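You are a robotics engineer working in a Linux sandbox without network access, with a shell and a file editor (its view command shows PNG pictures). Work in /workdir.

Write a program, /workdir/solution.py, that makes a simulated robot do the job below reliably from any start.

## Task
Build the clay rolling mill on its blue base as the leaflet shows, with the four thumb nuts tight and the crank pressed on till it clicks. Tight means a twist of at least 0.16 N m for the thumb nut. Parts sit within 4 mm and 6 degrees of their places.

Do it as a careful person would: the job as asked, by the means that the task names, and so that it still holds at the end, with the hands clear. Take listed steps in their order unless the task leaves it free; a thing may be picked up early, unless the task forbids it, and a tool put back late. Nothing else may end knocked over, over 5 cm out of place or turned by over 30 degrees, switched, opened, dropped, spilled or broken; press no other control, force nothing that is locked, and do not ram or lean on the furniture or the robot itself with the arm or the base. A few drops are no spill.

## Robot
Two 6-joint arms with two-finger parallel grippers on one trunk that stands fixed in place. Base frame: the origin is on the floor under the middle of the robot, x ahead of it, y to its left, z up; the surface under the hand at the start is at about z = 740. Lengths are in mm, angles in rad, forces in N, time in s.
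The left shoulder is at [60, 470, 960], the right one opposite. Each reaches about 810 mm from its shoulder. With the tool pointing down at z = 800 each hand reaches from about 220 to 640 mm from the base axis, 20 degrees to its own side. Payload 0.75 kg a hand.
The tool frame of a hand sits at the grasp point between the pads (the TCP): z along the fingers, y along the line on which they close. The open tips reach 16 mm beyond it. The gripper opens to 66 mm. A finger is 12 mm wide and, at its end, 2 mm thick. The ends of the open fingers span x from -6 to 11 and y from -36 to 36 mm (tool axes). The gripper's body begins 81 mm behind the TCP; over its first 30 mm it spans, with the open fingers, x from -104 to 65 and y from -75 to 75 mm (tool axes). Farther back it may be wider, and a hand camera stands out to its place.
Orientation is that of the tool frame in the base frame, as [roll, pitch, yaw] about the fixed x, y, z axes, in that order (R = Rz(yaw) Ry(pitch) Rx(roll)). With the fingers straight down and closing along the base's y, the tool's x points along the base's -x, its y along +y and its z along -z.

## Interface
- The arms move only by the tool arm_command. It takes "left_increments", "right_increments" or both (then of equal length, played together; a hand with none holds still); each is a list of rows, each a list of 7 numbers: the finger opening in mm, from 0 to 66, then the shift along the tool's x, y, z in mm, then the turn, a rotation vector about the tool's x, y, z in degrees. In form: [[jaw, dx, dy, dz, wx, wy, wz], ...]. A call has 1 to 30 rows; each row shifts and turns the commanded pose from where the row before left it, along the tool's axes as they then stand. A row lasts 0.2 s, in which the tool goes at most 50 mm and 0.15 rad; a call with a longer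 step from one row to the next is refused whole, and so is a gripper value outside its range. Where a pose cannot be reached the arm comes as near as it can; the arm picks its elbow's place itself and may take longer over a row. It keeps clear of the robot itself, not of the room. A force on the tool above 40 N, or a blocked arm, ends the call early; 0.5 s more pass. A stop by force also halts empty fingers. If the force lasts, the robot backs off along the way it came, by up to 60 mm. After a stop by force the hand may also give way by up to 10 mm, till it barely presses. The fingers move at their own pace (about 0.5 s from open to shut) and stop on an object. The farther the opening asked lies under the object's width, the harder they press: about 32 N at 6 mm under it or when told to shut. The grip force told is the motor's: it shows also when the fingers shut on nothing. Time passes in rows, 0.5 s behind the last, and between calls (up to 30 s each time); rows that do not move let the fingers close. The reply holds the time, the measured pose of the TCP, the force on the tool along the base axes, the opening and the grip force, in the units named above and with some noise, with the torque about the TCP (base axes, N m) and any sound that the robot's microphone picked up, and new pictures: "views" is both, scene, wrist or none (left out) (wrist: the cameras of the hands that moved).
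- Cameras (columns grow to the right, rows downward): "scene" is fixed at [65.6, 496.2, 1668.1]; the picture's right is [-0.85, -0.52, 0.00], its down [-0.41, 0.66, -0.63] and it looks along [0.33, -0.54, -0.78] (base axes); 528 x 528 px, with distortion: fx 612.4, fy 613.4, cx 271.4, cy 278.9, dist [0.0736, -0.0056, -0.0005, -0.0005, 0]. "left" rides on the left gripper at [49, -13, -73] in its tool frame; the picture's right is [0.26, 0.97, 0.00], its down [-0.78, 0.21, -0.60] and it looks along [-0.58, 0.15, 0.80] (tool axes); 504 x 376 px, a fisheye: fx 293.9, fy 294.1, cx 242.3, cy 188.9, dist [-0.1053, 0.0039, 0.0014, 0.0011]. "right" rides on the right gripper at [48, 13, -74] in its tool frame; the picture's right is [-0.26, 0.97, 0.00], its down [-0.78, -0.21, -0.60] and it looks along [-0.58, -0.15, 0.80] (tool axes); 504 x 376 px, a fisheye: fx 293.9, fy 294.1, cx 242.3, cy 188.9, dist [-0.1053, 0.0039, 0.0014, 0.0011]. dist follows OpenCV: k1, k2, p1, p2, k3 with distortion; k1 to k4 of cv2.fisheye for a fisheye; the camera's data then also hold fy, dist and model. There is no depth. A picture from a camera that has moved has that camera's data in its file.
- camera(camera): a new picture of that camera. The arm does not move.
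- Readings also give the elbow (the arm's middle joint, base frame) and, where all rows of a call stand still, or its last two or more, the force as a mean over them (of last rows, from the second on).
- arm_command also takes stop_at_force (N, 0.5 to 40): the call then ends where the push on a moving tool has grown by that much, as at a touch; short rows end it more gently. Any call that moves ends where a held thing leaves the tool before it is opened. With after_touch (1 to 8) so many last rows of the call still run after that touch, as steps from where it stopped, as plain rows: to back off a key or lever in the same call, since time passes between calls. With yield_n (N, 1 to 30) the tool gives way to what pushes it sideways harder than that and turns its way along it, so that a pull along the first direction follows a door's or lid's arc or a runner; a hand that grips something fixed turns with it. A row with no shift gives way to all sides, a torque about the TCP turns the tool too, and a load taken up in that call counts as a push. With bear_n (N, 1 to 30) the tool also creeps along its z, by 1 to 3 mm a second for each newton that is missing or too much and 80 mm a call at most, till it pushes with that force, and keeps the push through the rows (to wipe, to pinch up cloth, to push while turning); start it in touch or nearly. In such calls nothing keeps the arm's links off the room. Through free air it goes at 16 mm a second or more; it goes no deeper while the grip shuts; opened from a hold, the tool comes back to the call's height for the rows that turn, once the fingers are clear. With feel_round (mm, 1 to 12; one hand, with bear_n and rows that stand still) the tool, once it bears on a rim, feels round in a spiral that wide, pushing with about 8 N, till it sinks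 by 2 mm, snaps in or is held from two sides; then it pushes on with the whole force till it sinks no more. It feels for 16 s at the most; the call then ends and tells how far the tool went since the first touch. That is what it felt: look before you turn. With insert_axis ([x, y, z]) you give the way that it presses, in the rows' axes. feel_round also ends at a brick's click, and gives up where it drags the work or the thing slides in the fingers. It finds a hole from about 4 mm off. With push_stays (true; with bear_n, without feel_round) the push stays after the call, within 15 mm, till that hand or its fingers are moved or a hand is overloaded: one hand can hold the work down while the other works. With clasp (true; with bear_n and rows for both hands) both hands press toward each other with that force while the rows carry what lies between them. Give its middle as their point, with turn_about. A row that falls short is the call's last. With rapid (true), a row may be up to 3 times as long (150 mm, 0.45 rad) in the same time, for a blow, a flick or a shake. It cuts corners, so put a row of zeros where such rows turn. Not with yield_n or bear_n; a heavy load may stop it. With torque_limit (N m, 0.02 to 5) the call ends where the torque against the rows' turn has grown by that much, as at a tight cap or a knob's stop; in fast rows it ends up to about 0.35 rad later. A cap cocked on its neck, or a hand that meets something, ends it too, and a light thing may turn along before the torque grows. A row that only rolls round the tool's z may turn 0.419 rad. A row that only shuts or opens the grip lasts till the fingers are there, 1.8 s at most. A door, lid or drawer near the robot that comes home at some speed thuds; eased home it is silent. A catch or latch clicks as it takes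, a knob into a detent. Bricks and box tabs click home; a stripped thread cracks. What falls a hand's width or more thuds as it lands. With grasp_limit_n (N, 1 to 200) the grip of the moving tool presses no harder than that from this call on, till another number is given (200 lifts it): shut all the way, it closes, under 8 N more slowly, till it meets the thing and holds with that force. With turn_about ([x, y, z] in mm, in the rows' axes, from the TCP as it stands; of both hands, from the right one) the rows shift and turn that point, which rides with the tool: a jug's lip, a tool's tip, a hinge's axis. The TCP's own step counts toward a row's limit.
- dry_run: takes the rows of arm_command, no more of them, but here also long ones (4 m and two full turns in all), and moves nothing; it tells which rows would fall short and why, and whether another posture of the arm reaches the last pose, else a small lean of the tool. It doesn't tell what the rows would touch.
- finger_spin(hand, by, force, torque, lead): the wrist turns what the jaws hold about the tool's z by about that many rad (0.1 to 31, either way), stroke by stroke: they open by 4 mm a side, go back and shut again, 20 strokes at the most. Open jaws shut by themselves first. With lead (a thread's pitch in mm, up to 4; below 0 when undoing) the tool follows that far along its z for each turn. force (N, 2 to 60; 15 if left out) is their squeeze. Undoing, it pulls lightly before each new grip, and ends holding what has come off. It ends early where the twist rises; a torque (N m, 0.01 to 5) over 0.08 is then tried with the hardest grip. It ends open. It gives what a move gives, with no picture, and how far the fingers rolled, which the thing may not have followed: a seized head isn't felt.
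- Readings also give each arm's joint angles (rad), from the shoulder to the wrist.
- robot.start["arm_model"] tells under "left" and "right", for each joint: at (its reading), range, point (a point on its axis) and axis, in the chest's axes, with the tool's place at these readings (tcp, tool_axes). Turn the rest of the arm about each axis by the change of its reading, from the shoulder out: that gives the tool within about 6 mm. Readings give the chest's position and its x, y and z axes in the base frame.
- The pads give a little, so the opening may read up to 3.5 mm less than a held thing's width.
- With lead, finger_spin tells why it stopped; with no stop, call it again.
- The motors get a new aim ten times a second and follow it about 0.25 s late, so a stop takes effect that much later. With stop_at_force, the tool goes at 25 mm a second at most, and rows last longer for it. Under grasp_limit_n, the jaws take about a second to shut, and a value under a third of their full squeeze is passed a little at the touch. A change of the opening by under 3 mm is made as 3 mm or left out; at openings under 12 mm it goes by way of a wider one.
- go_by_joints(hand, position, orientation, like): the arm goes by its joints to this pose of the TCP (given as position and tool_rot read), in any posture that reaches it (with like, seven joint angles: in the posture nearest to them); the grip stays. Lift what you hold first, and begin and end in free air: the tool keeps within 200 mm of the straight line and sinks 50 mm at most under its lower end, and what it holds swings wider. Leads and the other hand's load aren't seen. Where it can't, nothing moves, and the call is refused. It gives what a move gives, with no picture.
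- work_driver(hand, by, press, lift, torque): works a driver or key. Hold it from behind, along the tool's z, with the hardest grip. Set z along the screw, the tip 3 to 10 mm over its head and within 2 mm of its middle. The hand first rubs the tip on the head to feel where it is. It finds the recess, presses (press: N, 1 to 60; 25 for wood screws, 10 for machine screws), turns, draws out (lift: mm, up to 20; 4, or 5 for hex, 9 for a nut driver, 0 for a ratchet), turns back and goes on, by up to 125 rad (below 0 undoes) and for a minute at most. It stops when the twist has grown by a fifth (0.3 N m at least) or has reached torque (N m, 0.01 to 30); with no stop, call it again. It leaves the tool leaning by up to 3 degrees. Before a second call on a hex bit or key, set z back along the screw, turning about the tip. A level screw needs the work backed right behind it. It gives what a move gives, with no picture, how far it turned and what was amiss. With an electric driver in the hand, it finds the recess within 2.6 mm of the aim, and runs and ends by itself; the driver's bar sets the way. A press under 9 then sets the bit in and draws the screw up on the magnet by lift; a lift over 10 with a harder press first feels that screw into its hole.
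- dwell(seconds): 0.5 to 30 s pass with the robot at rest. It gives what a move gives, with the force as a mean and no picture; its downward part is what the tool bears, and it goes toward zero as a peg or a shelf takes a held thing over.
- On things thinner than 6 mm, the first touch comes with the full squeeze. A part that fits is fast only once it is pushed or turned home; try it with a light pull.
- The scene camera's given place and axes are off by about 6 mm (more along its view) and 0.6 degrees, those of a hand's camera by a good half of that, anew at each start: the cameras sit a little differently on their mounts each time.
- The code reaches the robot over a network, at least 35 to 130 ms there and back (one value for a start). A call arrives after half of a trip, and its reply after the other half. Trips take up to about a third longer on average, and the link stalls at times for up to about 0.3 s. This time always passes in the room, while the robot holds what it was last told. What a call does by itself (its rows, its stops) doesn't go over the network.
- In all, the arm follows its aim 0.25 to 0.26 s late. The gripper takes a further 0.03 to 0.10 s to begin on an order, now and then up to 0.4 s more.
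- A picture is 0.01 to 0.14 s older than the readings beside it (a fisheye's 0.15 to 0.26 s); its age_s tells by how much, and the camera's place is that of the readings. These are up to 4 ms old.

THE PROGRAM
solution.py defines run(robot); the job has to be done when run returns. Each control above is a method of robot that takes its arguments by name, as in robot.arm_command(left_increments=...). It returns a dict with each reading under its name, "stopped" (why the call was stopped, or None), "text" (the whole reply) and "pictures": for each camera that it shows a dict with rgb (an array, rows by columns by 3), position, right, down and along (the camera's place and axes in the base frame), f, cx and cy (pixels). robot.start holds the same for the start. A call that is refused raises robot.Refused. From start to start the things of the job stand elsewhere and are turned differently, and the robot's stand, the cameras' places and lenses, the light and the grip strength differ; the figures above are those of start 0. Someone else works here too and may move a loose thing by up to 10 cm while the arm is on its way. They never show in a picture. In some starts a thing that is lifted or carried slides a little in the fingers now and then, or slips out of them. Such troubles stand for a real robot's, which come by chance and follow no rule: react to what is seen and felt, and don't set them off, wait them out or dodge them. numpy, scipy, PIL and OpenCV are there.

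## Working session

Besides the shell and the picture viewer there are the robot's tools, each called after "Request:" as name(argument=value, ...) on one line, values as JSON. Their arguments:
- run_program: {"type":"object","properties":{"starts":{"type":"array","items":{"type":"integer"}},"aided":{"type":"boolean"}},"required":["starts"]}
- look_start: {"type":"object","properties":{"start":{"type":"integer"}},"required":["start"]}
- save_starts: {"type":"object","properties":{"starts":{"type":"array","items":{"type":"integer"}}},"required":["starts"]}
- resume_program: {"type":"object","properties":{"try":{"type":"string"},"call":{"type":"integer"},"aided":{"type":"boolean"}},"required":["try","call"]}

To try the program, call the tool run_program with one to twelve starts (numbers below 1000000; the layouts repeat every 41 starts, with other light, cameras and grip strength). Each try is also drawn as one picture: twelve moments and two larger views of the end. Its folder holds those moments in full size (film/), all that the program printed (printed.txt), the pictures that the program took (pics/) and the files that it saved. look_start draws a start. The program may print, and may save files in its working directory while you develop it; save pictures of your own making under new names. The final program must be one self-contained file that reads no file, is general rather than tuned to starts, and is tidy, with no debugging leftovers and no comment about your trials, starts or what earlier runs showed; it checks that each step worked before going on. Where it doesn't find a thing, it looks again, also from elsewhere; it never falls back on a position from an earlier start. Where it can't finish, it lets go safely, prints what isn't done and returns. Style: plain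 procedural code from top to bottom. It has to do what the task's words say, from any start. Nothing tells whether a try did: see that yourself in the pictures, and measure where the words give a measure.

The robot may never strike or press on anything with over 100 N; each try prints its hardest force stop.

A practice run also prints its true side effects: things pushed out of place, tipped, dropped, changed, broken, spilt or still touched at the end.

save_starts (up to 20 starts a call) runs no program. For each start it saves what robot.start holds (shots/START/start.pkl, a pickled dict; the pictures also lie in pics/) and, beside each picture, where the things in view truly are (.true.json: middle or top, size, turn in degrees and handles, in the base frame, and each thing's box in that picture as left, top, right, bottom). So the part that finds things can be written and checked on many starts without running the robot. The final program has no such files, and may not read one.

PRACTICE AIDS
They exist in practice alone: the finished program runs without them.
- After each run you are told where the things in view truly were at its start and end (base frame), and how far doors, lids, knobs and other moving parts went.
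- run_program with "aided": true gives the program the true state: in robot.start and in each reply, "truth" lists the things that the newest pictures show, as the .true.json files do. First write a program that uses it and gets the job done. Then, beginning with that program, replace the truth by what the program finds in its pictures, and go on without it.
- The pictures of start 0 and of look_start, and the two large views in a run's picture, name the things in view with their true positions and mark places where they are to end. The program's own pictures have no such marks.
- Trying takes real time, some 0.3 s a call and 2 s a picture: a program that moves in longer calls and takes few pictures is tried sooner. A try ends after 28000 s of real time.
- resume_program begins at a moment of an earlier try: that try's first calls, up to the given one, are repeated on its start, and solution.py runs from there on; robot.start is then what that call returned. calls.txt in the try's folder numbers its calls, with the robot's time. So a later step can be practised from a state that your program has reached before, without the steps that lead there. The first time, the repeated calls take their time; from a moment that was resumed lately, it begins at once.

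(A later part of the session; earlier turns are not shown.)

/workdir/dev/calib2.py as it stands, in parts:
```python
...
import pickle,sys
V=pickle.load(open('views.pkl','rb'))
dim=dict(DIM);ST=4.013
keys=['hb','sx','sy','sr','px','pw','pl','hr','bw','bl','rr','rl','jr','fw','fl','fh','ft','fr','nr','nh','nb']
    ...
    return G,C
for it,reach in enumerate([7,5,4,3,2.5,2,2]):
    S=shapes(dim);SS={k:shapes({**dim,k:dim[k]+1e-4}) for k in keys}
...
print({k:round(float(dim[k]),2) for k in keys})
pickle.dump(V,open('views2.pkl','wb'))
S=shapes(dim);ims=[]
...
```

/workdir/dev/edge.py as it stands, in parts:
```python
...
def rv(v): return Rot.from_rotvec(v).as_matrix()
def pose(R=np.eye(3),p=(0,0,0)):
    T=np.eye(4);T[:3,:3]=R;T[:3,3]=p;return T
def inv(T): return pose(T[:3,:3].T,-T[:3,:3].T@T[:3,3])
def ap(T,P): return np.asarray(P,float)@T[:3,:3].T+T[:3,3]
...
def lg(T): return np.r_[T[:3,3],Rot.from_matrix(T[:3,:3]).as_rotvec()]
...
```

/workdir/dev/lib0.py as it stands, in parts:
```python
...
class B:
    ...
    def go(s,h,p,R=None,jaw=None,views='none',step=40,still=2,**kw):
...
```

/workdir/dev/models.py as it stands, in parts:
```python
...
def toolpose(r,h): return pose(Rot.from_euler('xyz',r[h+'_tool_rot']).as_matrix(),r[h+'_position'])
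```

View /workdir/pics/m.png

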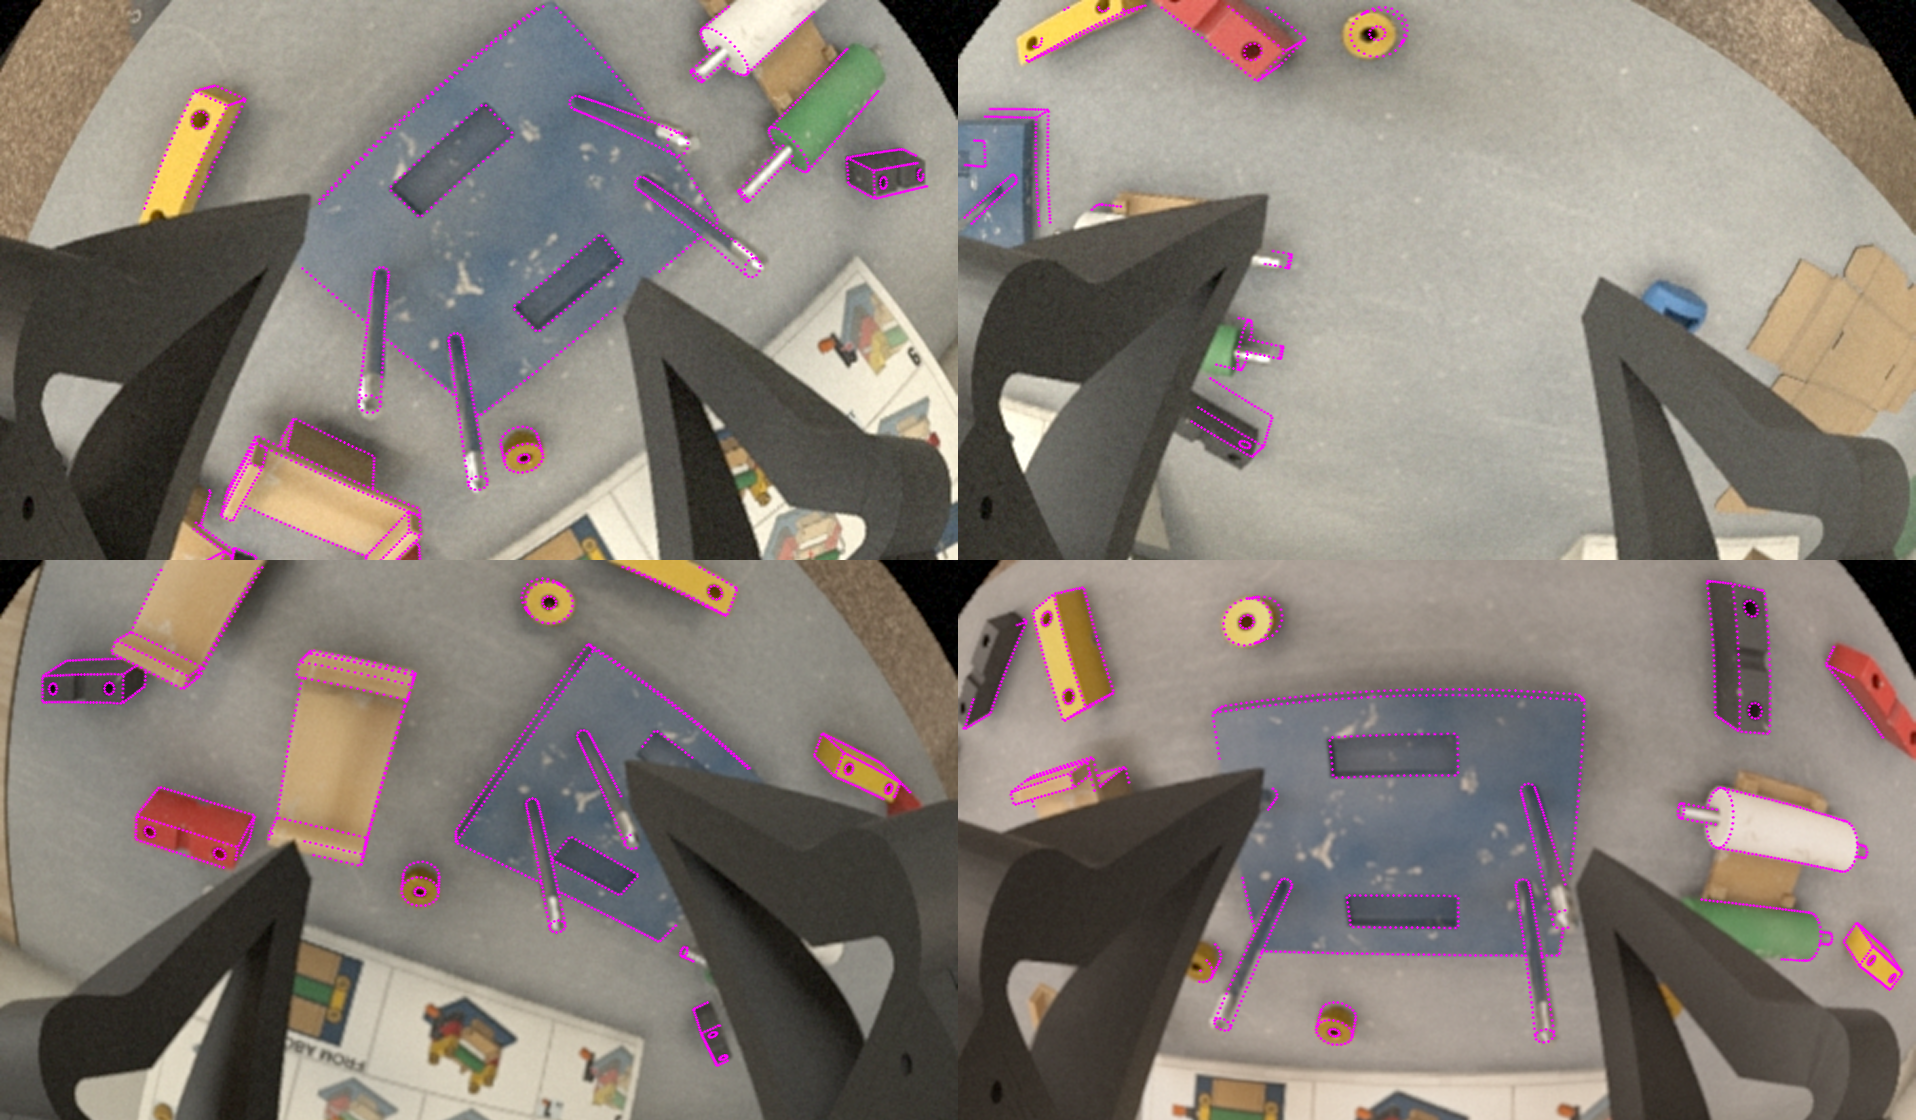

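```bash
cd /workdir/dev; export OMP_NUM_THREADS=1; sed -e "s/views.pkl/views2.pkl/; s/open('views2.pkl','wb')/open('views3.pkl','wb')/; s/\[7,5,4,3,2.5,2,2\]/[4,4,4,3,3,3,2.5,2.5,2,2,2,2]/; s/it>=2/it>=0/" -e "s/^dim=dict(DIM)/dim={**DIM,**{'hb': 14.22, 'sx': 27.08, 'sy': 65, 'sr': 3.8, 'px': 45.05, 'pw': 10.62, 'pl': 30.5, 'hr': 4.4, 'bw': 9.89, 'bl': 38.69, 'rr': 16.1, 'rl': 53.36, 'jr': 3.92, 'fw': 9.47, 'fl': 29.42, 'fh': 48.67, 'ft': 54.43, 'fr': 44.41, 'nr': 12.33, 'nh': 17.5, 'nb': 3.57}}/" calib2.py > calib3.py; python3 calib3.py | tail -2
cat > kin.py <<'E'
from models import *
import pickle
V=pickle.load(open('views3.pkl','rb'))
out=[]
for v in V:
    Tr=toolpose(v['r'],v['h']);Tt=v['Tc']@inv(v['M'])
    out.append(dict(st=v['st'],h=v['h'],i=v['i'],r=v['r'],Tr=Tr,Tt=Tt,Tc=v['Tc'],M=v['M'],cov=v['cov'],med=v['med'],n=v['n']))
pickle.dump(out,open('kin.pkl','wb'))
for v in out:
    if v['st']==4 and v['i']%2 and v['med']<.42:
        e=lg(inv(v['Tr'])@v['Tt']);print(v['h'][0],v['i'],'world dp',(v['Tt'][:3,3]-v['Tr'][:3,3]).round(1),'dr',np.degrees(v['Tr'][:3,:3]@e[3:]).round(1),'tool',e[:3].round(1),np.degrees(e[3:]).round(1),np.round(v['r'][v['h']+'_joint angles'],1)[[0,1,3,4,5,6]],round(v['med'],2))
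E
python3 kin.py
```

```text
2 0.306 0.86
{'hb': 14.29, 'sx': 27.1, 'sy': 66.3, 'sr': 3.69, 'px': 45.11, 'pw': 10.61, 'pl': 30.72, 'hr': 4.18, 'bw': 9.87, 'bl': 38.6, 'rr': 16.05, 'rl': 54.1, 'jr': 2.18, 'fw': 9.45, 'fl': 29.47, 'fh': 48.77, 'ft': 53.61, 'fr': 44.28, 'nr': 12.27, 'nh': 16.68, 'nb': 3.52}
l 3 world dp [-3.  -7.8  1.5] dr [ 1.6 -3.6 -2. ] tool [-8.5  0.2  0.1] [-2.3  1.9  3.3] [ 0.7  0.3  1.7  0.1  0.8 -1.3] 0.32
l 5 world dp [-0.6 -8.2 -2.4] dr [ 1.4 -4.7  0.2] tool [-8.2 -2.4  0.9] [-4.8  0.2 -1.2] [ 0.9  0.8  0.7 -0.   1.9 -0.4] 0.33
l 7 world dp [-1.  -4.3 -1.8] dr [ 2.8 -3.3 -0.6] tool [-3.4  1.3  3. ] [-0.5  3.9  1.9] [ 0.6  0.5  1.2  0.3  1.2 -1.8] 0.32
l 9 world dp [-1.  -5.8 -0.3] dr [ 2.5 -3.9 -0.4] tool [-5.7  0.9  1.2] [-2.6  3.6  1.2] [ 0.7  0.6  1.1  0.1  1.4 -1.3] 0.35
l 11 world dp [ -1.8 -12.2   4.4] dr [ 0.3 -3.9 -2.6] tool [-11.9  -4.2  -3.6] [-3.3 -1.6  2.9] [ 1.1  0.1  1.9 -0.3  0.9 -0.1] 0.31
l 13 world dp [-0.5 -7.2  0.7] dr [ 1.4 -3.7 -2.3] tool [-7.1 -1.4  0.7] [-3.3  0.7  3.1] [ 0.8  0.2  1.9  0.1  0.9 -0.7] 0.34
l 15 world dp [ 1.4 -7.1 -0.5] dr [ 1.3 -4.5 -1.6] tool [-2.6 -6.8 -0.2] [-2.1 -4.4  1.1] [ 0.9  0.5  1.4 -0.   1.4  0.8] 0.32
l 17 world dp [ 0.6 -7.9 -0.7] dr [ 1.5 -4.6 -0.6] tool [-6.5 -4.7 -0.2] [-4.5 -1.9  0.1] [ 0.9  0.7  0.9 -0.1  1.6  0. ] 0.29
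l 19 world dp [-0.1 -5.2 -0.4] dr [ 2.2 -3.7 -1.2] tool [-4.7  2.   0.9] [-2.4  3.4  1.6] [ 0.7  0.5  1.4  0.1  1.2 -1.3] 0.33
l 23 world dp [ 1.1 -4.5 -1.7] dr [ 2.1 -4.4 -0.1] tool [-4.  -2.8  0.8] [-4.3 -2.  -1. ] [0.7 0.7 0.9 0.  1.9 0. ] 0.31
l 25 world dp [ 1.6 -4.8 -2.1] dr [ 1.8 -4.5 -1.4] tool [-5.  -1.1  1.9] [-4.8 -0.8  1.2] [ 0.8  0.3  1.6  0.   1.4 -0.2] 0.3
l 27 world dp [ 0.8 -6.4  1.8] dr [ 2.  -4.1 -1.7] tool [-6.3 -1.7 -1.5] [-4.4 -0.1  2.1] [ 0.7  0.2  1.7 -0.1  1.1 -0.4] 0.34
r 47 world dp [-3.9  6.1 -0.9] dr [ 0.5 -1.8  1.1] tool [-7.2 -0.7  0.8] [ 1.8  0.7 -1.1] [ 0.9  0.8  0.8 -0.   1.6 -1.3] 0.31
r 49 world dp [-5.6  7.   0.1] dr [ 0.7 -2.   1.3] tool [-3.6  8.2  0.3] [ 1.3 -1.6 -1.5] [ 1.   0.6  1.1  0.   1.3 -0.1] 0.3
r 51 world dp [-5.9  7.3  1.8] dr [ 0.7 -2.   1.7] tool [-4.1  8.4 -2.2] [ 1.  -1.8 -1.7] [ 1.   0.5  1.3 -0.1  1.1 -0. ] 0.33
r 53 world dp [-3.2  5.1  0.1] dr [ 0.3 -2.1  1. ] tool [-6.   0.   0.9] [ 1.8  0.8 -1.4] [ 0.8  0.6  1.1  0.1  1.3 -1.4] 0.29
r 55 world dp [-4.5  6.3 -0.1] dr [ 0.6 -2.   1.4] tool [-4.6  6.3  0.1] [ 1.6 -1.3 -1.5] [ 0.9  0.7  1.  -0.   1.4 -0.3] 0.32
r 57 world dp [-5.2  6.9 -0.7] dr [ 0.9 -2.1  1.1] tool [4.7 7.2 0.8] [-0.8 -2.1 -1.2] [ 1.1  0.7  0.8 -0.   1.6  1. ] 0.28
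r 59 world dp [-5.3  6.9  0.3] dr [ 0.6 -2.3  1.3] tool [ 6.5  5.8 -0.5] [-1.2 -2.  -1.4] [ 1.   0.7  0.8 -0.1  1.4  1.2] 0.3
r 61 world dp [-5.7  7.2  0.7] dr [ 0.5 -2.2  1.6] tool [ 6.2  6.6 -1.6] [-1.2 -2.  -1.6] [ 1.   0.7  1.  -0.2  1.2  1.1] 0.3
r 63 world dp [-2.3  6.3  2.5] dr [ 0.5 -2.1  1.7] tool [-0.6  6.7 -2.3] [-0.1 -2.1 -1.8] [ 0.8 -0.   2.  -0.1  1.   0.5] 0.31
r 65 world dp [-3.4  6.9  0.2] dr [ 0.6 -2.1  1.3] tool [-1.9  7.5 -0.1] [ 0.9 -1.9 -1.4] [0.9 0.4 1.5 0.  1.2 0.2] 0.33
r 67 world dp [-1.   1.7  2.3] dr [-0.8 -2.4  1.2] tool [-0.6  2.2 -2. ] [ 1.7 -1.4 -1.8] [ 0.3  0.1  1.9  0.2  1.  -0.4] 0.29
r 69 world dp [-3.3  6.4  0.9] dr [ 0.2 -2.2  1.4] tool [-6.6  2.9 -0.7] [ 2.1 -0.1 -1.5] [ 0.8  0.3  1.7  0.   1.1 -0.9] 0.34
r 71 world dp [-2.   7.4  7.3] dr [-1.6 -2.8  1.3] tool [ 1.5  8.5 -6.1] [ 1.5 -2.5 -1.8] [ 0.5 -0.   2.   0.1  1.   0.5] 0.38
```

```bash
cd /workdir/dev; export OMP_NUM_THREADS=1; cat > kin2.py <<'E'
from models import *
import pickle
np.set_printoptions(suppress=True,linewidth=170)
K=pickle.load(open('kin.pkl','rb'))
J6=[0,1,3,4,5,6]
def chain(am,q):
    T=pose(p=(0,0,960));ax=[];pt=[]
    for j in J6:
        a=np.array(am['axis'][j]);a=a/np.linalg.norm(a);c=np.array(am['point'][j]);ax.append(T[:3,:3]@a);pt.append(ap(T,c))
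        R=rv(a*(q[j]-am['at'][j]));T=T@pose(R,c-R@c)
    return np.array(ax),np.array(pt),T@pose(np.array(am['tool_axes']).T,am['tcp'])
def feats(am,r,h,Tr,mode):
    ax,pt,T=chain(am,r[h+'_joint angles']);p=Tr[:3,3]
    J=np.array([np.r_[np.cross(a,p-c),a] for a,c in zip(ax,pt)]).T
    # gravity torque with point masses
    ms=[(.8,(pt[1]+pt[2])/2,1),(.7,(pt[2]+pt[4])/2,2),(.9,ap(Tr,[0,0,-110]),5)]
    tau=np.array([sum(m*9.81e-3*np.cross(x-pt[j],-Z)@ax[j] for m,x,k in ms if k>=j) for j in range(6)])
    F=[J[:,j]*np.pi/180 for j in range(6)];sd=[3]*6
    if 'g' in mode: F+=[J[:,j]*tau[j]*np.pi/180 for j in (1,2,3,4)];sd+=[1,1,3,3]
    if 'b' in mode: F+=[np.r_[e,0,0,0] for e in np.eye(3)];sd+=[5]*3
    if 'B' in mode: F+=[np.r_[np.cross(e,p-pt[1]),e]*np.pi/180 for e in (X,Y)];sd+=[1]*2
    if 't' in mode: F+=[np.r_[Tr[:3,i],0,0,0] for i in range(3)];sd+=[3]*3
    if 'T' in mode: F+=[np.r_[0,0,0,Tr[:3,i]]*np.pi/180 for i in range(2)];sd+=[1]*2
    if 'l' in mode: F+=[np.r_[(pt[2]-pt[1])/306,0,0,0],np.r_[(pt[4]-pt[2])/300,0,0,0]];sd+=[3]*2
    if 's' in mode: F+=[J[:,j]*np.tanh(tau[j]/.05)*np.pi/180 for j in (3,4)];sd+=[1,1]
    return np.array(F).T,np.array(sd,float),lg(inv(T)@Tr),tau
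if __name__=='__main__':
  for mode in ['','g','gb','gt','gtT','gbBtTl','gtTs']:
    print('mode',mode)
    for st in (4,8,17):
        d=pickle.load(open(f'/workdir/shots/{st}/start.pkl','rb'))
        for h in('left','right'):
            vs=[v for v in K if v['st']==st and v['h']==h and v['med']<.37 and v['n']>200]
            Fs=[feats(d['arm_model'][h],v['r'],h,v['Tr'],mode) for v in vs]
            E=np.array([np.r_[v['Tt'][:3,3]-v['Tr'][:3,3],Rot.from_matrix(v['Tt'][:3,:3]@v['Tr'][:3,:3].T).as_rotvec()] for v in vs])
            w=np.array([1,1,1,300,300,300])/.5
            A=np.vstack([f[0]*w[:,None] for f in Fs]+[np.diag(1/Fs[0][1])]);x=np.linalg.lstsq(A,np.r_[(E*w).ravel(),np.zeros(len(Fs[0][1]))],rcond=None)[0]
            R=E-np.array([f[0]@x for f in Fs])
            print(' ',st,h[0],len(vs),(np.sqrt((R**2).mean(0))*[1,1,1,57.3,57.3,57.3]).round(2),x.round(1) if mode in('g','gt','gtT') else '')
  print(np.abs([f[2] for f in Fs]).max(0))
E
python3 kin2.py
```

```text
mode 
  4 l 23 [1.34 1.51 0.66 0.26 0.21 0.09] 
  4 r 25 [0.61 1.4  1.31 0.11 0.16 0.1 ] 
  8 l 19 [0.57 0.84 0.75 0.15 0.19 0.1 ] 
  8 r 21 [0.69 0.65 0.71 0.2  0.19 0.11] 
  17 l 22 [0.9  0.85 0.7  0.21 0.15 0.09] 
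  17 r 26 [0.43 0.66 0.85 0.1  0.11 0.07] 
mode g
  4 l 23 [1.3  1.53 0.45 0.26 0.2  0.08] [ 2.3 -0.5  1.2 -4.4 -1.9  2.   0.1 -0.2  0.7  0.7]
  4 r 25 [0.53 1.32 0.55 0.16 0.14 0.1 ] [ 1.3 -1.4  0.  -1.4 -2.2  0.2  0.1  0.3  0.2 -0.3]
  8 l 19 [0.58 0.85 0.49 0.15 0.19 0.1 ] [-0.5 -1.7  1.2  1.7 -0.9 -1.7  0.1 -0.  -0.2  0.2]
  8 r 21 [0.69 0.6  0.7  0.21 0.14 0.11] [-1.2  0.1  1.5  2.5  1.3 -2.2 -0.  -0.6 -0.2  0.6]
  17 l 22 [0.9  0.89 0.59 0.21 0.14 0.1 ] [-2.7 -0.9 -0.7  6.1  0.6 -0.4  0.   0.3 -0.6  0.2]
  17 r 26 [0.38 0.65 0.37 0.13 0.09 0.07] [ 0.5 -0.8  1.3 -0.5 -0.8  4.   0.1 -0.3  0.2  0.5]
mode gb
  4 l 23 [0.55 0.49 0.41 0.14 0.19 0.07] 
  4 r 25 [0.37 0.49 0.36 0.09 0.12 0.08] 
  8 l 19 [0.52 0.69 0.49 0.14 0.18 0.09] 
  8 r 21 [0.49 0.34 0.69 0.17 0.1  0.1 ] 
  17 l 22 [0.44 0.83 0.6  0.21 0.11 0.1 ] 
  17 r 26 [0.31 0.38 0.26 0.1  0.1  0.05] 
mode gt
  4 l 23 [1.3  1.3  0.47 0.24 0.19 0.08] [ 2.1 -0.6  2.2 -4.4 -1.7  1.8  0.1 -0.6  0.3  0.9  0.4 -1.7  1. ]
  4 r 25 [0.49 1.23 0.53 0.14 0.14 0.09] [ 1.2 -1.2  0.2 -1.4 -2.1  0.2  0.1  0.2 -0.2 -0.1  1.   0.6 -0.2]
  8 l 19 [0.59 0.78 0.48 0.15 0.18 0.09] [-0.5 -1.7  1.3  1.7 -0.8 -1.8  0.1 -0.1 -0.3  0.4  0.6 -0.2  0.9]
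  8 r 21 [0.64 0.49 0.69 0.2  0.14 0.12] [-1.2  0.3  1.5  2.5  1.1 -2.1 -0.  -0.6 -0.6  0.3  0.3 -0.2 -1.7]
  17 l 22 [0.89 0.88 0.58 0.21 0.14 0.1 ] [-2.7 -0.8 -0.7  6.1  0.5 -0.4  0.   0.3 -0.8  0.3  0.4 -0.1 -0.4]
  17 r 26 [0.34 0.59 0.33 0.12 0.09 0.06] [ 0.4 -0.6  1.2 -0.5 -1.   3.9  0.1 -0.2 -0.   0.3  0.   0.5 -1.8]
mode gtT
  4 l 23 [1.29 1.28 0.48 0.23 0.19 0.09] [ 2.1 -0.6  2.1 -4.4 -1.6  1.8  0.1 -0.6  0.7  1.   0.3 -1.6  1.  -0.1 -0.1]
  4 r 25 [0.42 1.19 0.54 0.15 0.13 0.09] [ 1.2 -1.1  0.4 -1.3 -2.   0.1  0.1  0.1  0.4 -0.2  0.7  0.6 -0.6  0.1 -0.2]
  8 l 19 [0.52 0.75 0.49 0.13 0.13 0.08] [-0.5 -1.4  1.5  1.6 -0.6 -1.7  0.1 -0.2  0.3  0.4  0.4 -0.2  0.4  0.1 -0.3]
  8 r 21 [0.52 0.47 0.71 0.18 0.12 0.07] [-1.1  0.4  0.6  2.3  1.1 -2.  -0.  -0.3  0.   0.4  0.1 -0.  -2.1 -0.2 -0.1]
  17 l 22 [0.85 0.86 0.58 0.18 0.14 0.09] [-2.7 -0.6 -0.5  6.1  0.7 -0.4  0.   0.2 -0.1  0.   0.2 -0.  -0.9 -0.  -0.2]
  17 r 26 [0.31 0.57 0.32 0.12 0.09 0.05] [ 0.4 -0.6  1.3 -0.4 -1.   3.9  0.1 -0.2  0.2  0.2 -0.   0.5 -1.9  0.1 -0.1]
mode gbBtTl
  4 l 23 [0.48 0.45 0.44 0.12 0.15 0.07] 
  4 r 25 [0.28 0.33 0.22 0.07 0.07 0.07] 
  8 l 19 [0.47 0.57 0.47 0.13 0.12 0.07] 
  8 r 21 [0.32 0.23 0.27 0.06 0.07 0.05] 
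  17 l 22 [0.45 0.53 0.47 0.16 0.14 0.08] 
  17 r 26 [0.24 0.26 0.28 0.08 0.08 0.05] 
mode gtTs
  4 l 23 [1.28 1.3  0.48 0.22 0.19 0.09] 
  4 r 25 [0.43 1.2  0.53 0.14 0.13 0.09] 
  8 l 19 [0.54 0.75 0.48 0.12 0.13 0.07] 
  8 r 21 [0.49 0.52 0.71 0.17 0.12 0.07] 
  17 l 22 [0.85 0.84 0.58 0.18 0.14 0.09] 
  17 r 26 [0.31 0.57 0.32 0.12 0.09 0.05] 
[0.65734143 0.9880724  0.66093617 0.00187007 0.00355069 0.0019934 ]
```

```bash
cd /workdir/dev; export OMP_NUM_THREADS=1
cat > fric.py <<'E'
from kin2 import *
import re,matplotlib
E
python3 -c "import matplotlib; print(matplotlib.__version__)"; cat > dev_e4.py <<'E'
E
cat > e4.py <<'E'
J6=[0,1,3,4,5,6]
def chain(am,q):
    T=np.eye(4);T[2,3]=960;ax=[];pt=[]
    for k,j in enumerate(J6):
        a=np.array(am['axis'][j]);a=a/np.linalg.norm(a);c=np.array(am['point'][j]);ax.append(T[:3,:3]@a);pt.append(T[:3,:3]@c+T[:3,3])
        R=rv(a*(q[k]-am['at'][j]));S=np.eye(4);S[:3,:3]=R;S[:3,3]=c-R@c;T=T@S
    u,s,vt=np.linalg.svd(np.array(am['tool_axes']).T)
    return np.array(ax),np.array(pt),T[:3,:3]@np.array(am['tcp'])+T[:3,3],T[:3,:3]@u@vt
def ik(am,q,p,R):
    q=np.array(q,float)
    for i in range(20):
        ax,pt,p0,R0=chain(am,q);J=np.array([np.r_[np.cross(a,p0-c),a] for a,c in zip(ax,pt)]).T
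        q+=np.linalg.solve(J,np.r_[p-p0,Rot.from_matrix(R@R0.T).as_rotvec()])
    return q
def run(robot):
    import sys;sys.stdout=open('out.txt','w')
    b=B(robot); go=b.go;h='left';am=robot.start['arm_model'][h];out=[]
    go('right',[300,-380,1000],D)
    for p0,R0 in (([400,100,920],T(-30,5)),([350,300,850],T(0,0)),([520,80,920],T(-10,28))):
        r=go(h,p0,R0);q0=ik(am,np.array(r[h+'_joint angles'])[J6],np.array(p0,float),R0)
        for k,a in enumerate([0,.5,1,1.5,2,2.5,3,2.5,2,1.5,1,.5,0,-.5,-1,-1.5,-2,-2.5,-2,-1.5,-1,-.5,0,.5,1,1,1,1,1]):
            q=q0+np.radians(a)*np.array([.6,1,-1,1,1,1]);_,_,p,R=chain(am,q)
            r=go(h,p,R,still=1)
            out.append((q,np.array(r[h+'_joint angles'])[J6],r['clock']))
    pickle.dump(out,open('fr.pkl','wb'));sys.stdout.flush()
E
cat lib0.py e4.py > ../solution.py
```

```text
Traceback (most recent call last):
  File "<string>", line 1, in <module>
    import matplotlib; print(matplotlib.__version__)
    ^^^^^^^^^^^^^^^^^
ModuleNotFoundError: No module named 'matplotlib'
```

Request:
run_program(starts=[4])

```text
start 4: the program ran to its end; ended at 96 s after 91 calls; force stops 0; side effects: none; picture: runs/008_start4/film.png
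truly, at the start (base frame, mm): bearing block middle [611.0, 293.0, 755.0], turned 155.0 degrees; bearing block middle [536.0, -314.0, 755.0], turned 14.0 degrees; spacer block middle [325.0, 270.0, 758.0], turned -30.0 degrees; spacer block middle [612.0, -202.0, 758.0], turned -173.0 degrees; cap block middle [328.0, -37.0, 755.0], turned 14.0 degrees; cap block middle [328.0, 174.0, 755.0], turned 22.0 degrees; idle roller middle [462.0, 252.0, 762.0], turned -176.0 degrees; drive roller middle [533.0, 247.0, 762.0], turned -177.0 degrees; feed board middle [504.0, -131.0, 775.0], turned -168.0 degrees; feed board middle [438.0, -238.0, 775.0], turned -7.0 degrees; thumb nut middle [386.0, -75.0, 749.0], turned -104.0 degrees; thumb nut middle [322.0, 344.0, 749.0], turned 112.0 degrees; thumb nut middle [319.0, -173.0, 749.0], turned -158.0 degrees; thumb nut middle [590.0, -42.0, 749.0], turned -132.0 degrees; hand crank middle [371.0, -328.0, 751.0], turned 16.0 degrees; rolling mill base middle [470.0, 50.0, 803.0], turned -90.0 degrees
truly, at the end (base frame, mm): bearing block middle [611.0, 293.0, 755.0], turned 155.0 degrees; bearing block middle [536.0, -314.0, 755.0], turned 14.0 degrees; spacer block middle [325.0, 270.0, 758.0], turned -30.0 degrees; spacer block middle [612.0, -202.0, 758.0], turned -173.0 degrees; cap block middle [328.0, -37.0, 755.0], turned 14.0 degrees; cap block middle [328.0, 174.0, 755.0], turned 22.0 degrees; idle roller middle [462.0, 252.0, 762.0], turned -176.0 degrees; drive roller middle [533.0, 247.0, 762.0], turned -177.0 degrees; feed board middle [504.0, -131.0, 775.0], turned -168.0 degrees; feed board middle [438.0, -238.0, 775.0], turned -7.0 degrees; thumb nut middle [386.0, -75.0, 749.0], turned -104.0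 degrees; thumb nut middle [322.0, 344.0, 749.0], turned 112.0 degrees; thumb nut middle [319.0, -173.0, 749.0], turned -158.0 degrees; thumb nut middle [590.0, -42.0, 749.0], turned -132.0 degrees; hand crank middle [371.0, -328.0, 751.0], turned 16.0 degrees; rolling mill base middle [470.0, 50.0, 803.0], turned -90.0 degrees
```

```bash
cd /workdir; python3 - <<'E'
import pickle,numpy as np
np.set_printoptions(suppress=True,linewidth=170,formatter={'float':lambda x:'%5.2f'%x})
o=pickle.load(open('runs/008_start4/fr.pkl','rb'))
n=29
for i in range(n):
    print('%5.2f'%np.degrees(o[i][0][1]-o[0][0][1]),*[np.degrees(o[i+k*n][1]-o[i+k*n][0])*[1,1,-1,1,1,1] for k in range(3)])
print(o[0][0],o[n][0],o[2*n][0])
E
```

```text
 0.00 [ 0.38 -0.56  0.98  0.14  0.77  0.33] [ 0.45  0.76 -0.07  0.49  0.13 -0.28] [ 0.02 -0.98 -1.08  0.57 -0.07  0.19]
 0.50 [ 0.08 -0.37  0.48  0.04  0.67 -0.05] [ 0.21  0.26 -0.57  0.16 -0.37  0.08] [ 0.01 -0.91 -1.06  0.01 -0.45  0.09]
 1.00 [ 0.07 -0.76 -0.02 -0.29  0.17  0.14] [ 0.02 -0.36 -1.01  0.29 -0.64 -0.42] [-0.06 -0.78 -0.99 -0.09 -0.49  0.22]
 1.50 [-0.12 -0.45 -0.11 -0.27  0.07  0.15] [-0.16 -0.86 -0.71  0.60 -0.33 -0.58] [-0.36 -0.70 -0.57  0.50 -0.25 -0.51]
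 2.00 [-0.02 -0.27  0.30 -0.20  0.49 -0.18] [-0.18 -1.19 -0.69  0.38 -0.26 -0.51] [-0.26 -0.69 -0.38 -0.00  0.34 -0.26]
 2.50 [-0.32 -0.60 -0.20  0.10 -0.01 -0.28] [-0.25 -1.00 -0.79  0.40 -0.47 -0.49] [-0.39 -0.67 -0.37  0.19  0.01 -0.47]
 3.00 [-0.33 -0.69 -0.30 -0.40 -0.11 -0.55] [-0.38 -0.87 -0.60  0.70 -0.34 -0.93] [-0.29 -0.66 -0.58 -0.08 -0.09 -0.29]
 2.50 [-0.03 -0.08  0.37  0.10  0.39 -0.05] [-0.08 -0.26 -0.10  0.68  0.16 -0.49] [ 0.01 -0.16  0.03  0.42  0.41 -0.19]
 2.00 [ 0.04  0.42  0.59  0.32  0.09 -0.18] [ 0.11  0.24  0.34  0.67  0.03 -0.22] [ 0.02  0.40  0.42  0.57  0.34 -0.20]
 1.50 [ 0.17  0.92  0.52  0.13  0.07  0.32] [ 0.12  0.63  0.50  0.65  0.24 -0.01] [-0.08  0.90  0.40  0.90  0.32 -0.39]
 1.00 [ 0.24  1.42  0.79  0.06  0.46  0.37] [-0.09  1.13  0.60  0.69  0.34 -0.42] [-0.06  1.34  0.39  0.71  0.25 -0.41]
 0.50 [ 0.14  1.81  0.77  0.33  0.38 -0.05] [ 0.15  1.23  0.81  0.56  0.55 -0.21] [ 0.01  1.84  0.72  0.70  0.75 -0.36]
 0.00 [ 0.27  1.90  0.81  0.02  0.48  0.33] [ 0.22  1.04  0.74  0.55  0.54  0.00] [ 0.14  1.94  0.59  0.39  0.62 -0.21]
-0.50 [-0.01  1.60  0.51  0.35  0.29 -0.14] [ 0.23  0.91  0.49  0.59  0.46  0.10] [-0.08  1.81  0.63  0.61  0.43 -0.45]
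-1.00 [ 0.06  1.70  0.49  0.22  0.28 -0.04] [ 0.25  0.84  0.30  0.46  0.33  0.09] [ 0.05  1.91  0.84  0.76  0.70 -0.47]
-1.50 [ 0.19  1.74  0.71  0.04  0.55  0.23] [ 0.15  0.82  0.23  0.39  0.14  0.01] [ 0.12  1.72  0.31  0.46  0.52 -0.08]
-2.00 [ 0.15  1.44  0.12  0.25 -0.10  0.16] [ 0.05  1.04  0.50  0.89  0.53 -0.40] [ 0.13  1.71  0.12  0.27  0.33  0.02]
-2.50 [ 0.28  1.43  0.10  0.12 -0.11  0.26] [-0.06  0.85  0.14  0.87 -0.06 -0.53] [ 0.03  1.75  0.22  0.60  0.14 -0.17]
-2.00 [-0.02  0.93 -0.40 -0.15 -0.10  0.04] [ 0.05  0.23 -0.36  0.37 -0.44 -0.12] [-0.27  1.14 -0.39 -0.01 -0.30 -0.16]
-1.50 [ 0.08  0.43 -0.61 -0.25 -0.14  0.23] [-0.25 -0.27 -0.80  0.16 -0.43 -0.22] [-0.17  0.52 -0.61 -0.11 -0.40  0.03]
-1.00 [-0.11 -0.19 -0.48  0.05 -0.24 -0.27] [-0.27 -0.77 -0.61  0.46 -0.24 -0.49] [-0.30  0.02 -0.30  0.31  0.13 -0.30]
-0.50 [ 0.05 -0.57 -0.29 -0.28  0.06  0.15] [-0.17 -0.98 -0.71  0.30 -0.45 -0.41] [-0.19 -0.48 -0.17  0.49  0.03 -0.40]
 0.00 [-0.13 -0.79 -0.51  0.02 -0.21 -0.35] [-0.30 -0.85 -0.70  0.55 -0.38 -0.63] [-0.09 -0.46 -0.16  0.17  0.05 -0.21]
 0.50 [-0.15 -0.60 -0.09  0.04  0.27 -0.17] [-0.08 -1.06 -0.91  0.39 -0.65 -0.50] [-0.05 -0.39  0.03  0.01  0.24  0.04]
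 1.00 [-0.05 -0.76 -0.47 -0.06 -0.23  0.02] [-0.09 -0.76 -0.38  0.18  0.05 -0.42] [-0.06 -0.37 -0.07  0.08  0.14 -0.29]
 1.00 [-0.05 -0.76 -0.47  0.06 -0.23  0.02] [-0.09 -0.76 -0.26  0.18  0.05 -0.42] [-0.06 -0.37 -0.01  0.08  0.14 -0.29]
 1.00 [-0.05 -0.70 -0.42  0.06 -0.23  0.02] [-0.09 -0.76 -0.26  0.29  0.05 -0.42] [-0.06 -0.37 -0.01  0.08  0.14 -0.29]
 1.00 [-0.05 -0.70 -0.42  0.06 -0.23  0.02] [-0.09 -0.76 -0.21  0.29  0.05 -0.42] [-0.06 -0.37  0.10  0.08  0.14 -0.29]
 1.00 [-0.05 -0.70 -0.30  0.06 -0.23  0.02] [-0.09 -0.76 -0.21  0.29  0.05 -0.42] [-0.06 -0.37  0.10  0.08  0.14 -0.29]
[ 0.84  0.50  1.33 -0.03  1.23  0.32] [ 0.53  0.17  2.11  0.00  0.86  0.53] [ 0.79  0.66  1.12 -0.33  0.98  0.75]
```

```bash
cd /workdir/dev
cat > e5.py <<'E'
def run(robot):
    import sys;sys.stdout=open('out.txt','w')
    b=B(robot); go=b.go;h='right'
    go('left',[300,380,1000],D)
    R=T(30,20)
    go(h,[375,-72,900],R,jaw=0)
    go(h,[378,-72,790],R)
    go(h,[378,-72,756],R,step=10)
    go(h,[465,-62,756],R,step=5,views='both')
    go(h,[420,-72,756],R,step=10)
    go(h,[380,-100,950],R,views='both')
    sys.stdout.flush()
E
cat lib0.py e5.py > ../solution.py
```

```text
(no output)
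```

Request:
run_program(starts=[8])

```text
start 8: the program ran to its end; ended at 14 s after 7 calls; force stops 1, the hardest at 40 N; side effects: none; picture: runs/009_start8/film.png
truly, at the start (base frame, mm): bearing block middle [355.0, 317.0, 755.0], turned -61.0 degrees; bearing block middle [316.0, -414.0, 755.0], turned 128.0 degrees; spacer block middle [401.0, 178.0, 758.0], turned -175.0 degrees; spacer block middle [464.0, -310.0, 758.0], turned -112.0 degrees; cap block middle [321.0, 189.0, 755.0], turned -21.0 degrees; cap block middle [345.0, -494.0, 755.0], turned 63.0 degrees; idle roller middle [466.0, 160.0, 762.0], turned -175.0 degrees; drive roller middle [537.0, 156.0, 762.0], turned -176.0 degrees; feed board middle [579.0, -230.0, 775.0], turned 125.0 degrees; feed board middle [506.0, -417.0, 775.0], turned -48.0 degrees; thumb nut middle [360.0, -33.0, 749.0], turned -107.0 degrees; thumb nut middle [294.0, -102.0, 749.0], turned -101.0 degrees; thumb nut middle [450.0, -179.0, 749.0], turned 99.0 degrees; thumb nut middle [354.0, -120.0, 749.0], turned -120.0 degrees; hand crank middle [338.0, -320.0, 751.0], turned -34.0 degrees; rolling mill base middle [470.0, -50.0, 803.0], turned -90.0 degrees
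truly, at the end (base frame, mm): bearing block middle [355.0, 317.0, 755.0], turned -61.0 degrees; bearing block middle [316.0, -414.0, 755.0], turned 128.0 degrees; spacer block middle [401.0, 178.0, 758.0], turned -175.0 degrees; spacer block middle [464.0, -310.0, 758.0], turned -112.0 degrees; cap block middle [321.0, 189.0, 755.0], turned -21.0 degrees; cap block middle [345.0, -494.0, 755.0], turned 63.0 degrees; idle roller middle [466.0, 160.0, 762.0], turned -175.0 degrees; drive roller middle [537.0, 156.0, 762.0], turned -176.0 degrees; feed board middle [579.0, -230.0, 775.0], turned 125.0 degrees; feed board middle [506.0, -417.0, 775.0], turned -48.0 degrees; thumb nut middle [360.0, -33.0, 749.0], turned -107.0 degrees; thumb nut middle [294.0, -102.0, 749.0], turned -101.0 degrees; thumb nut middle [450.0, -179.0, 749.0], turned 99.0 degrees; thumb nut middle [354.0, -120.0, 749.0], turned -120.0 degrees; hand crank middle [338.0, -320.0, 751.0], turned -34.0 degrees; rolling mill base middle [471.0, -50.0, 803.0], turned -90.0 degrees
```

```bash
cd /workdir; ls; ls dev runs; cat runs/009_start8/out.txt | tail -40
```

```text
dev
pics
runs
shots
solution.py
start0
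stats.py
stats2.py
dev:
calib.py
calib2.py
calib3.py
cam.py
dev_e4.py
e1.py
e2.py
e3.py
e4.py
e5.py
edge.py
fing.pkl
fing.py
fric.py
kin.pkl
kin.py
kin2.py
lib0.py
models.py
mont.py
views.pkl
views2.pkl
views3.pkl

runs:
002_start1
004_start4
005_start4
006_start4
007_start17
007_start4
007_start8
008_start4
009_start8
1 left cmd [ 300.  380. 1000.] got [300.8, 379.6, 997.6] [-0.32  0.69  0.32] [12.3, -6.3, 3.4] 66.0 None 2.6 reach 351
2 right cmd [375. -72. 900.] got [376.3, -71.7, 907.2] [ 0.4  -0.1  -0.29] [-0.4, -2.0, 4.6] 0.0 None 4.6 reach 463
3 right cmd [378. -72. 790.] got [379.4, -69.5, 796.2] [ 0.42 -0.35  0.24] [0.8, 2.2, 4.9] 0.0 None 6.2 reach 447
4 right cmd [378. -72. 756.] got [379.4, -70.2, 761.8] [ 0.27 -0.3   0.15] [-0.6, -1.4, 5.4] 0.0 None 7.9 reach 447
5 right cmd [465. -62. 756.] got [383.9, -69.5, 758.5] [-0.72  0.85  0.1 ] [3.6, 6.9, 2.3] 0.0 stopped in row 6 (right hand): the force on the tool passed its limit at 40 N (the readings are from after the stop); the commanded pose is now the measured one 9.5 reach 509
6 right cmd [420. -72. 756.] got [344.7, -81.9, 757.6] [-0.86  0.57 -0.17] [10.0, 11.1, -4.3] 0.1 None 11.5 reach 472
7 right cmd [ 380. -100.  950.] got [300.9, -109.4, 943.2] [-1.77  1.16 -0.1 ] [0.8, 0.7, -9.3] 0.0 None 13.7 reach 461
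```

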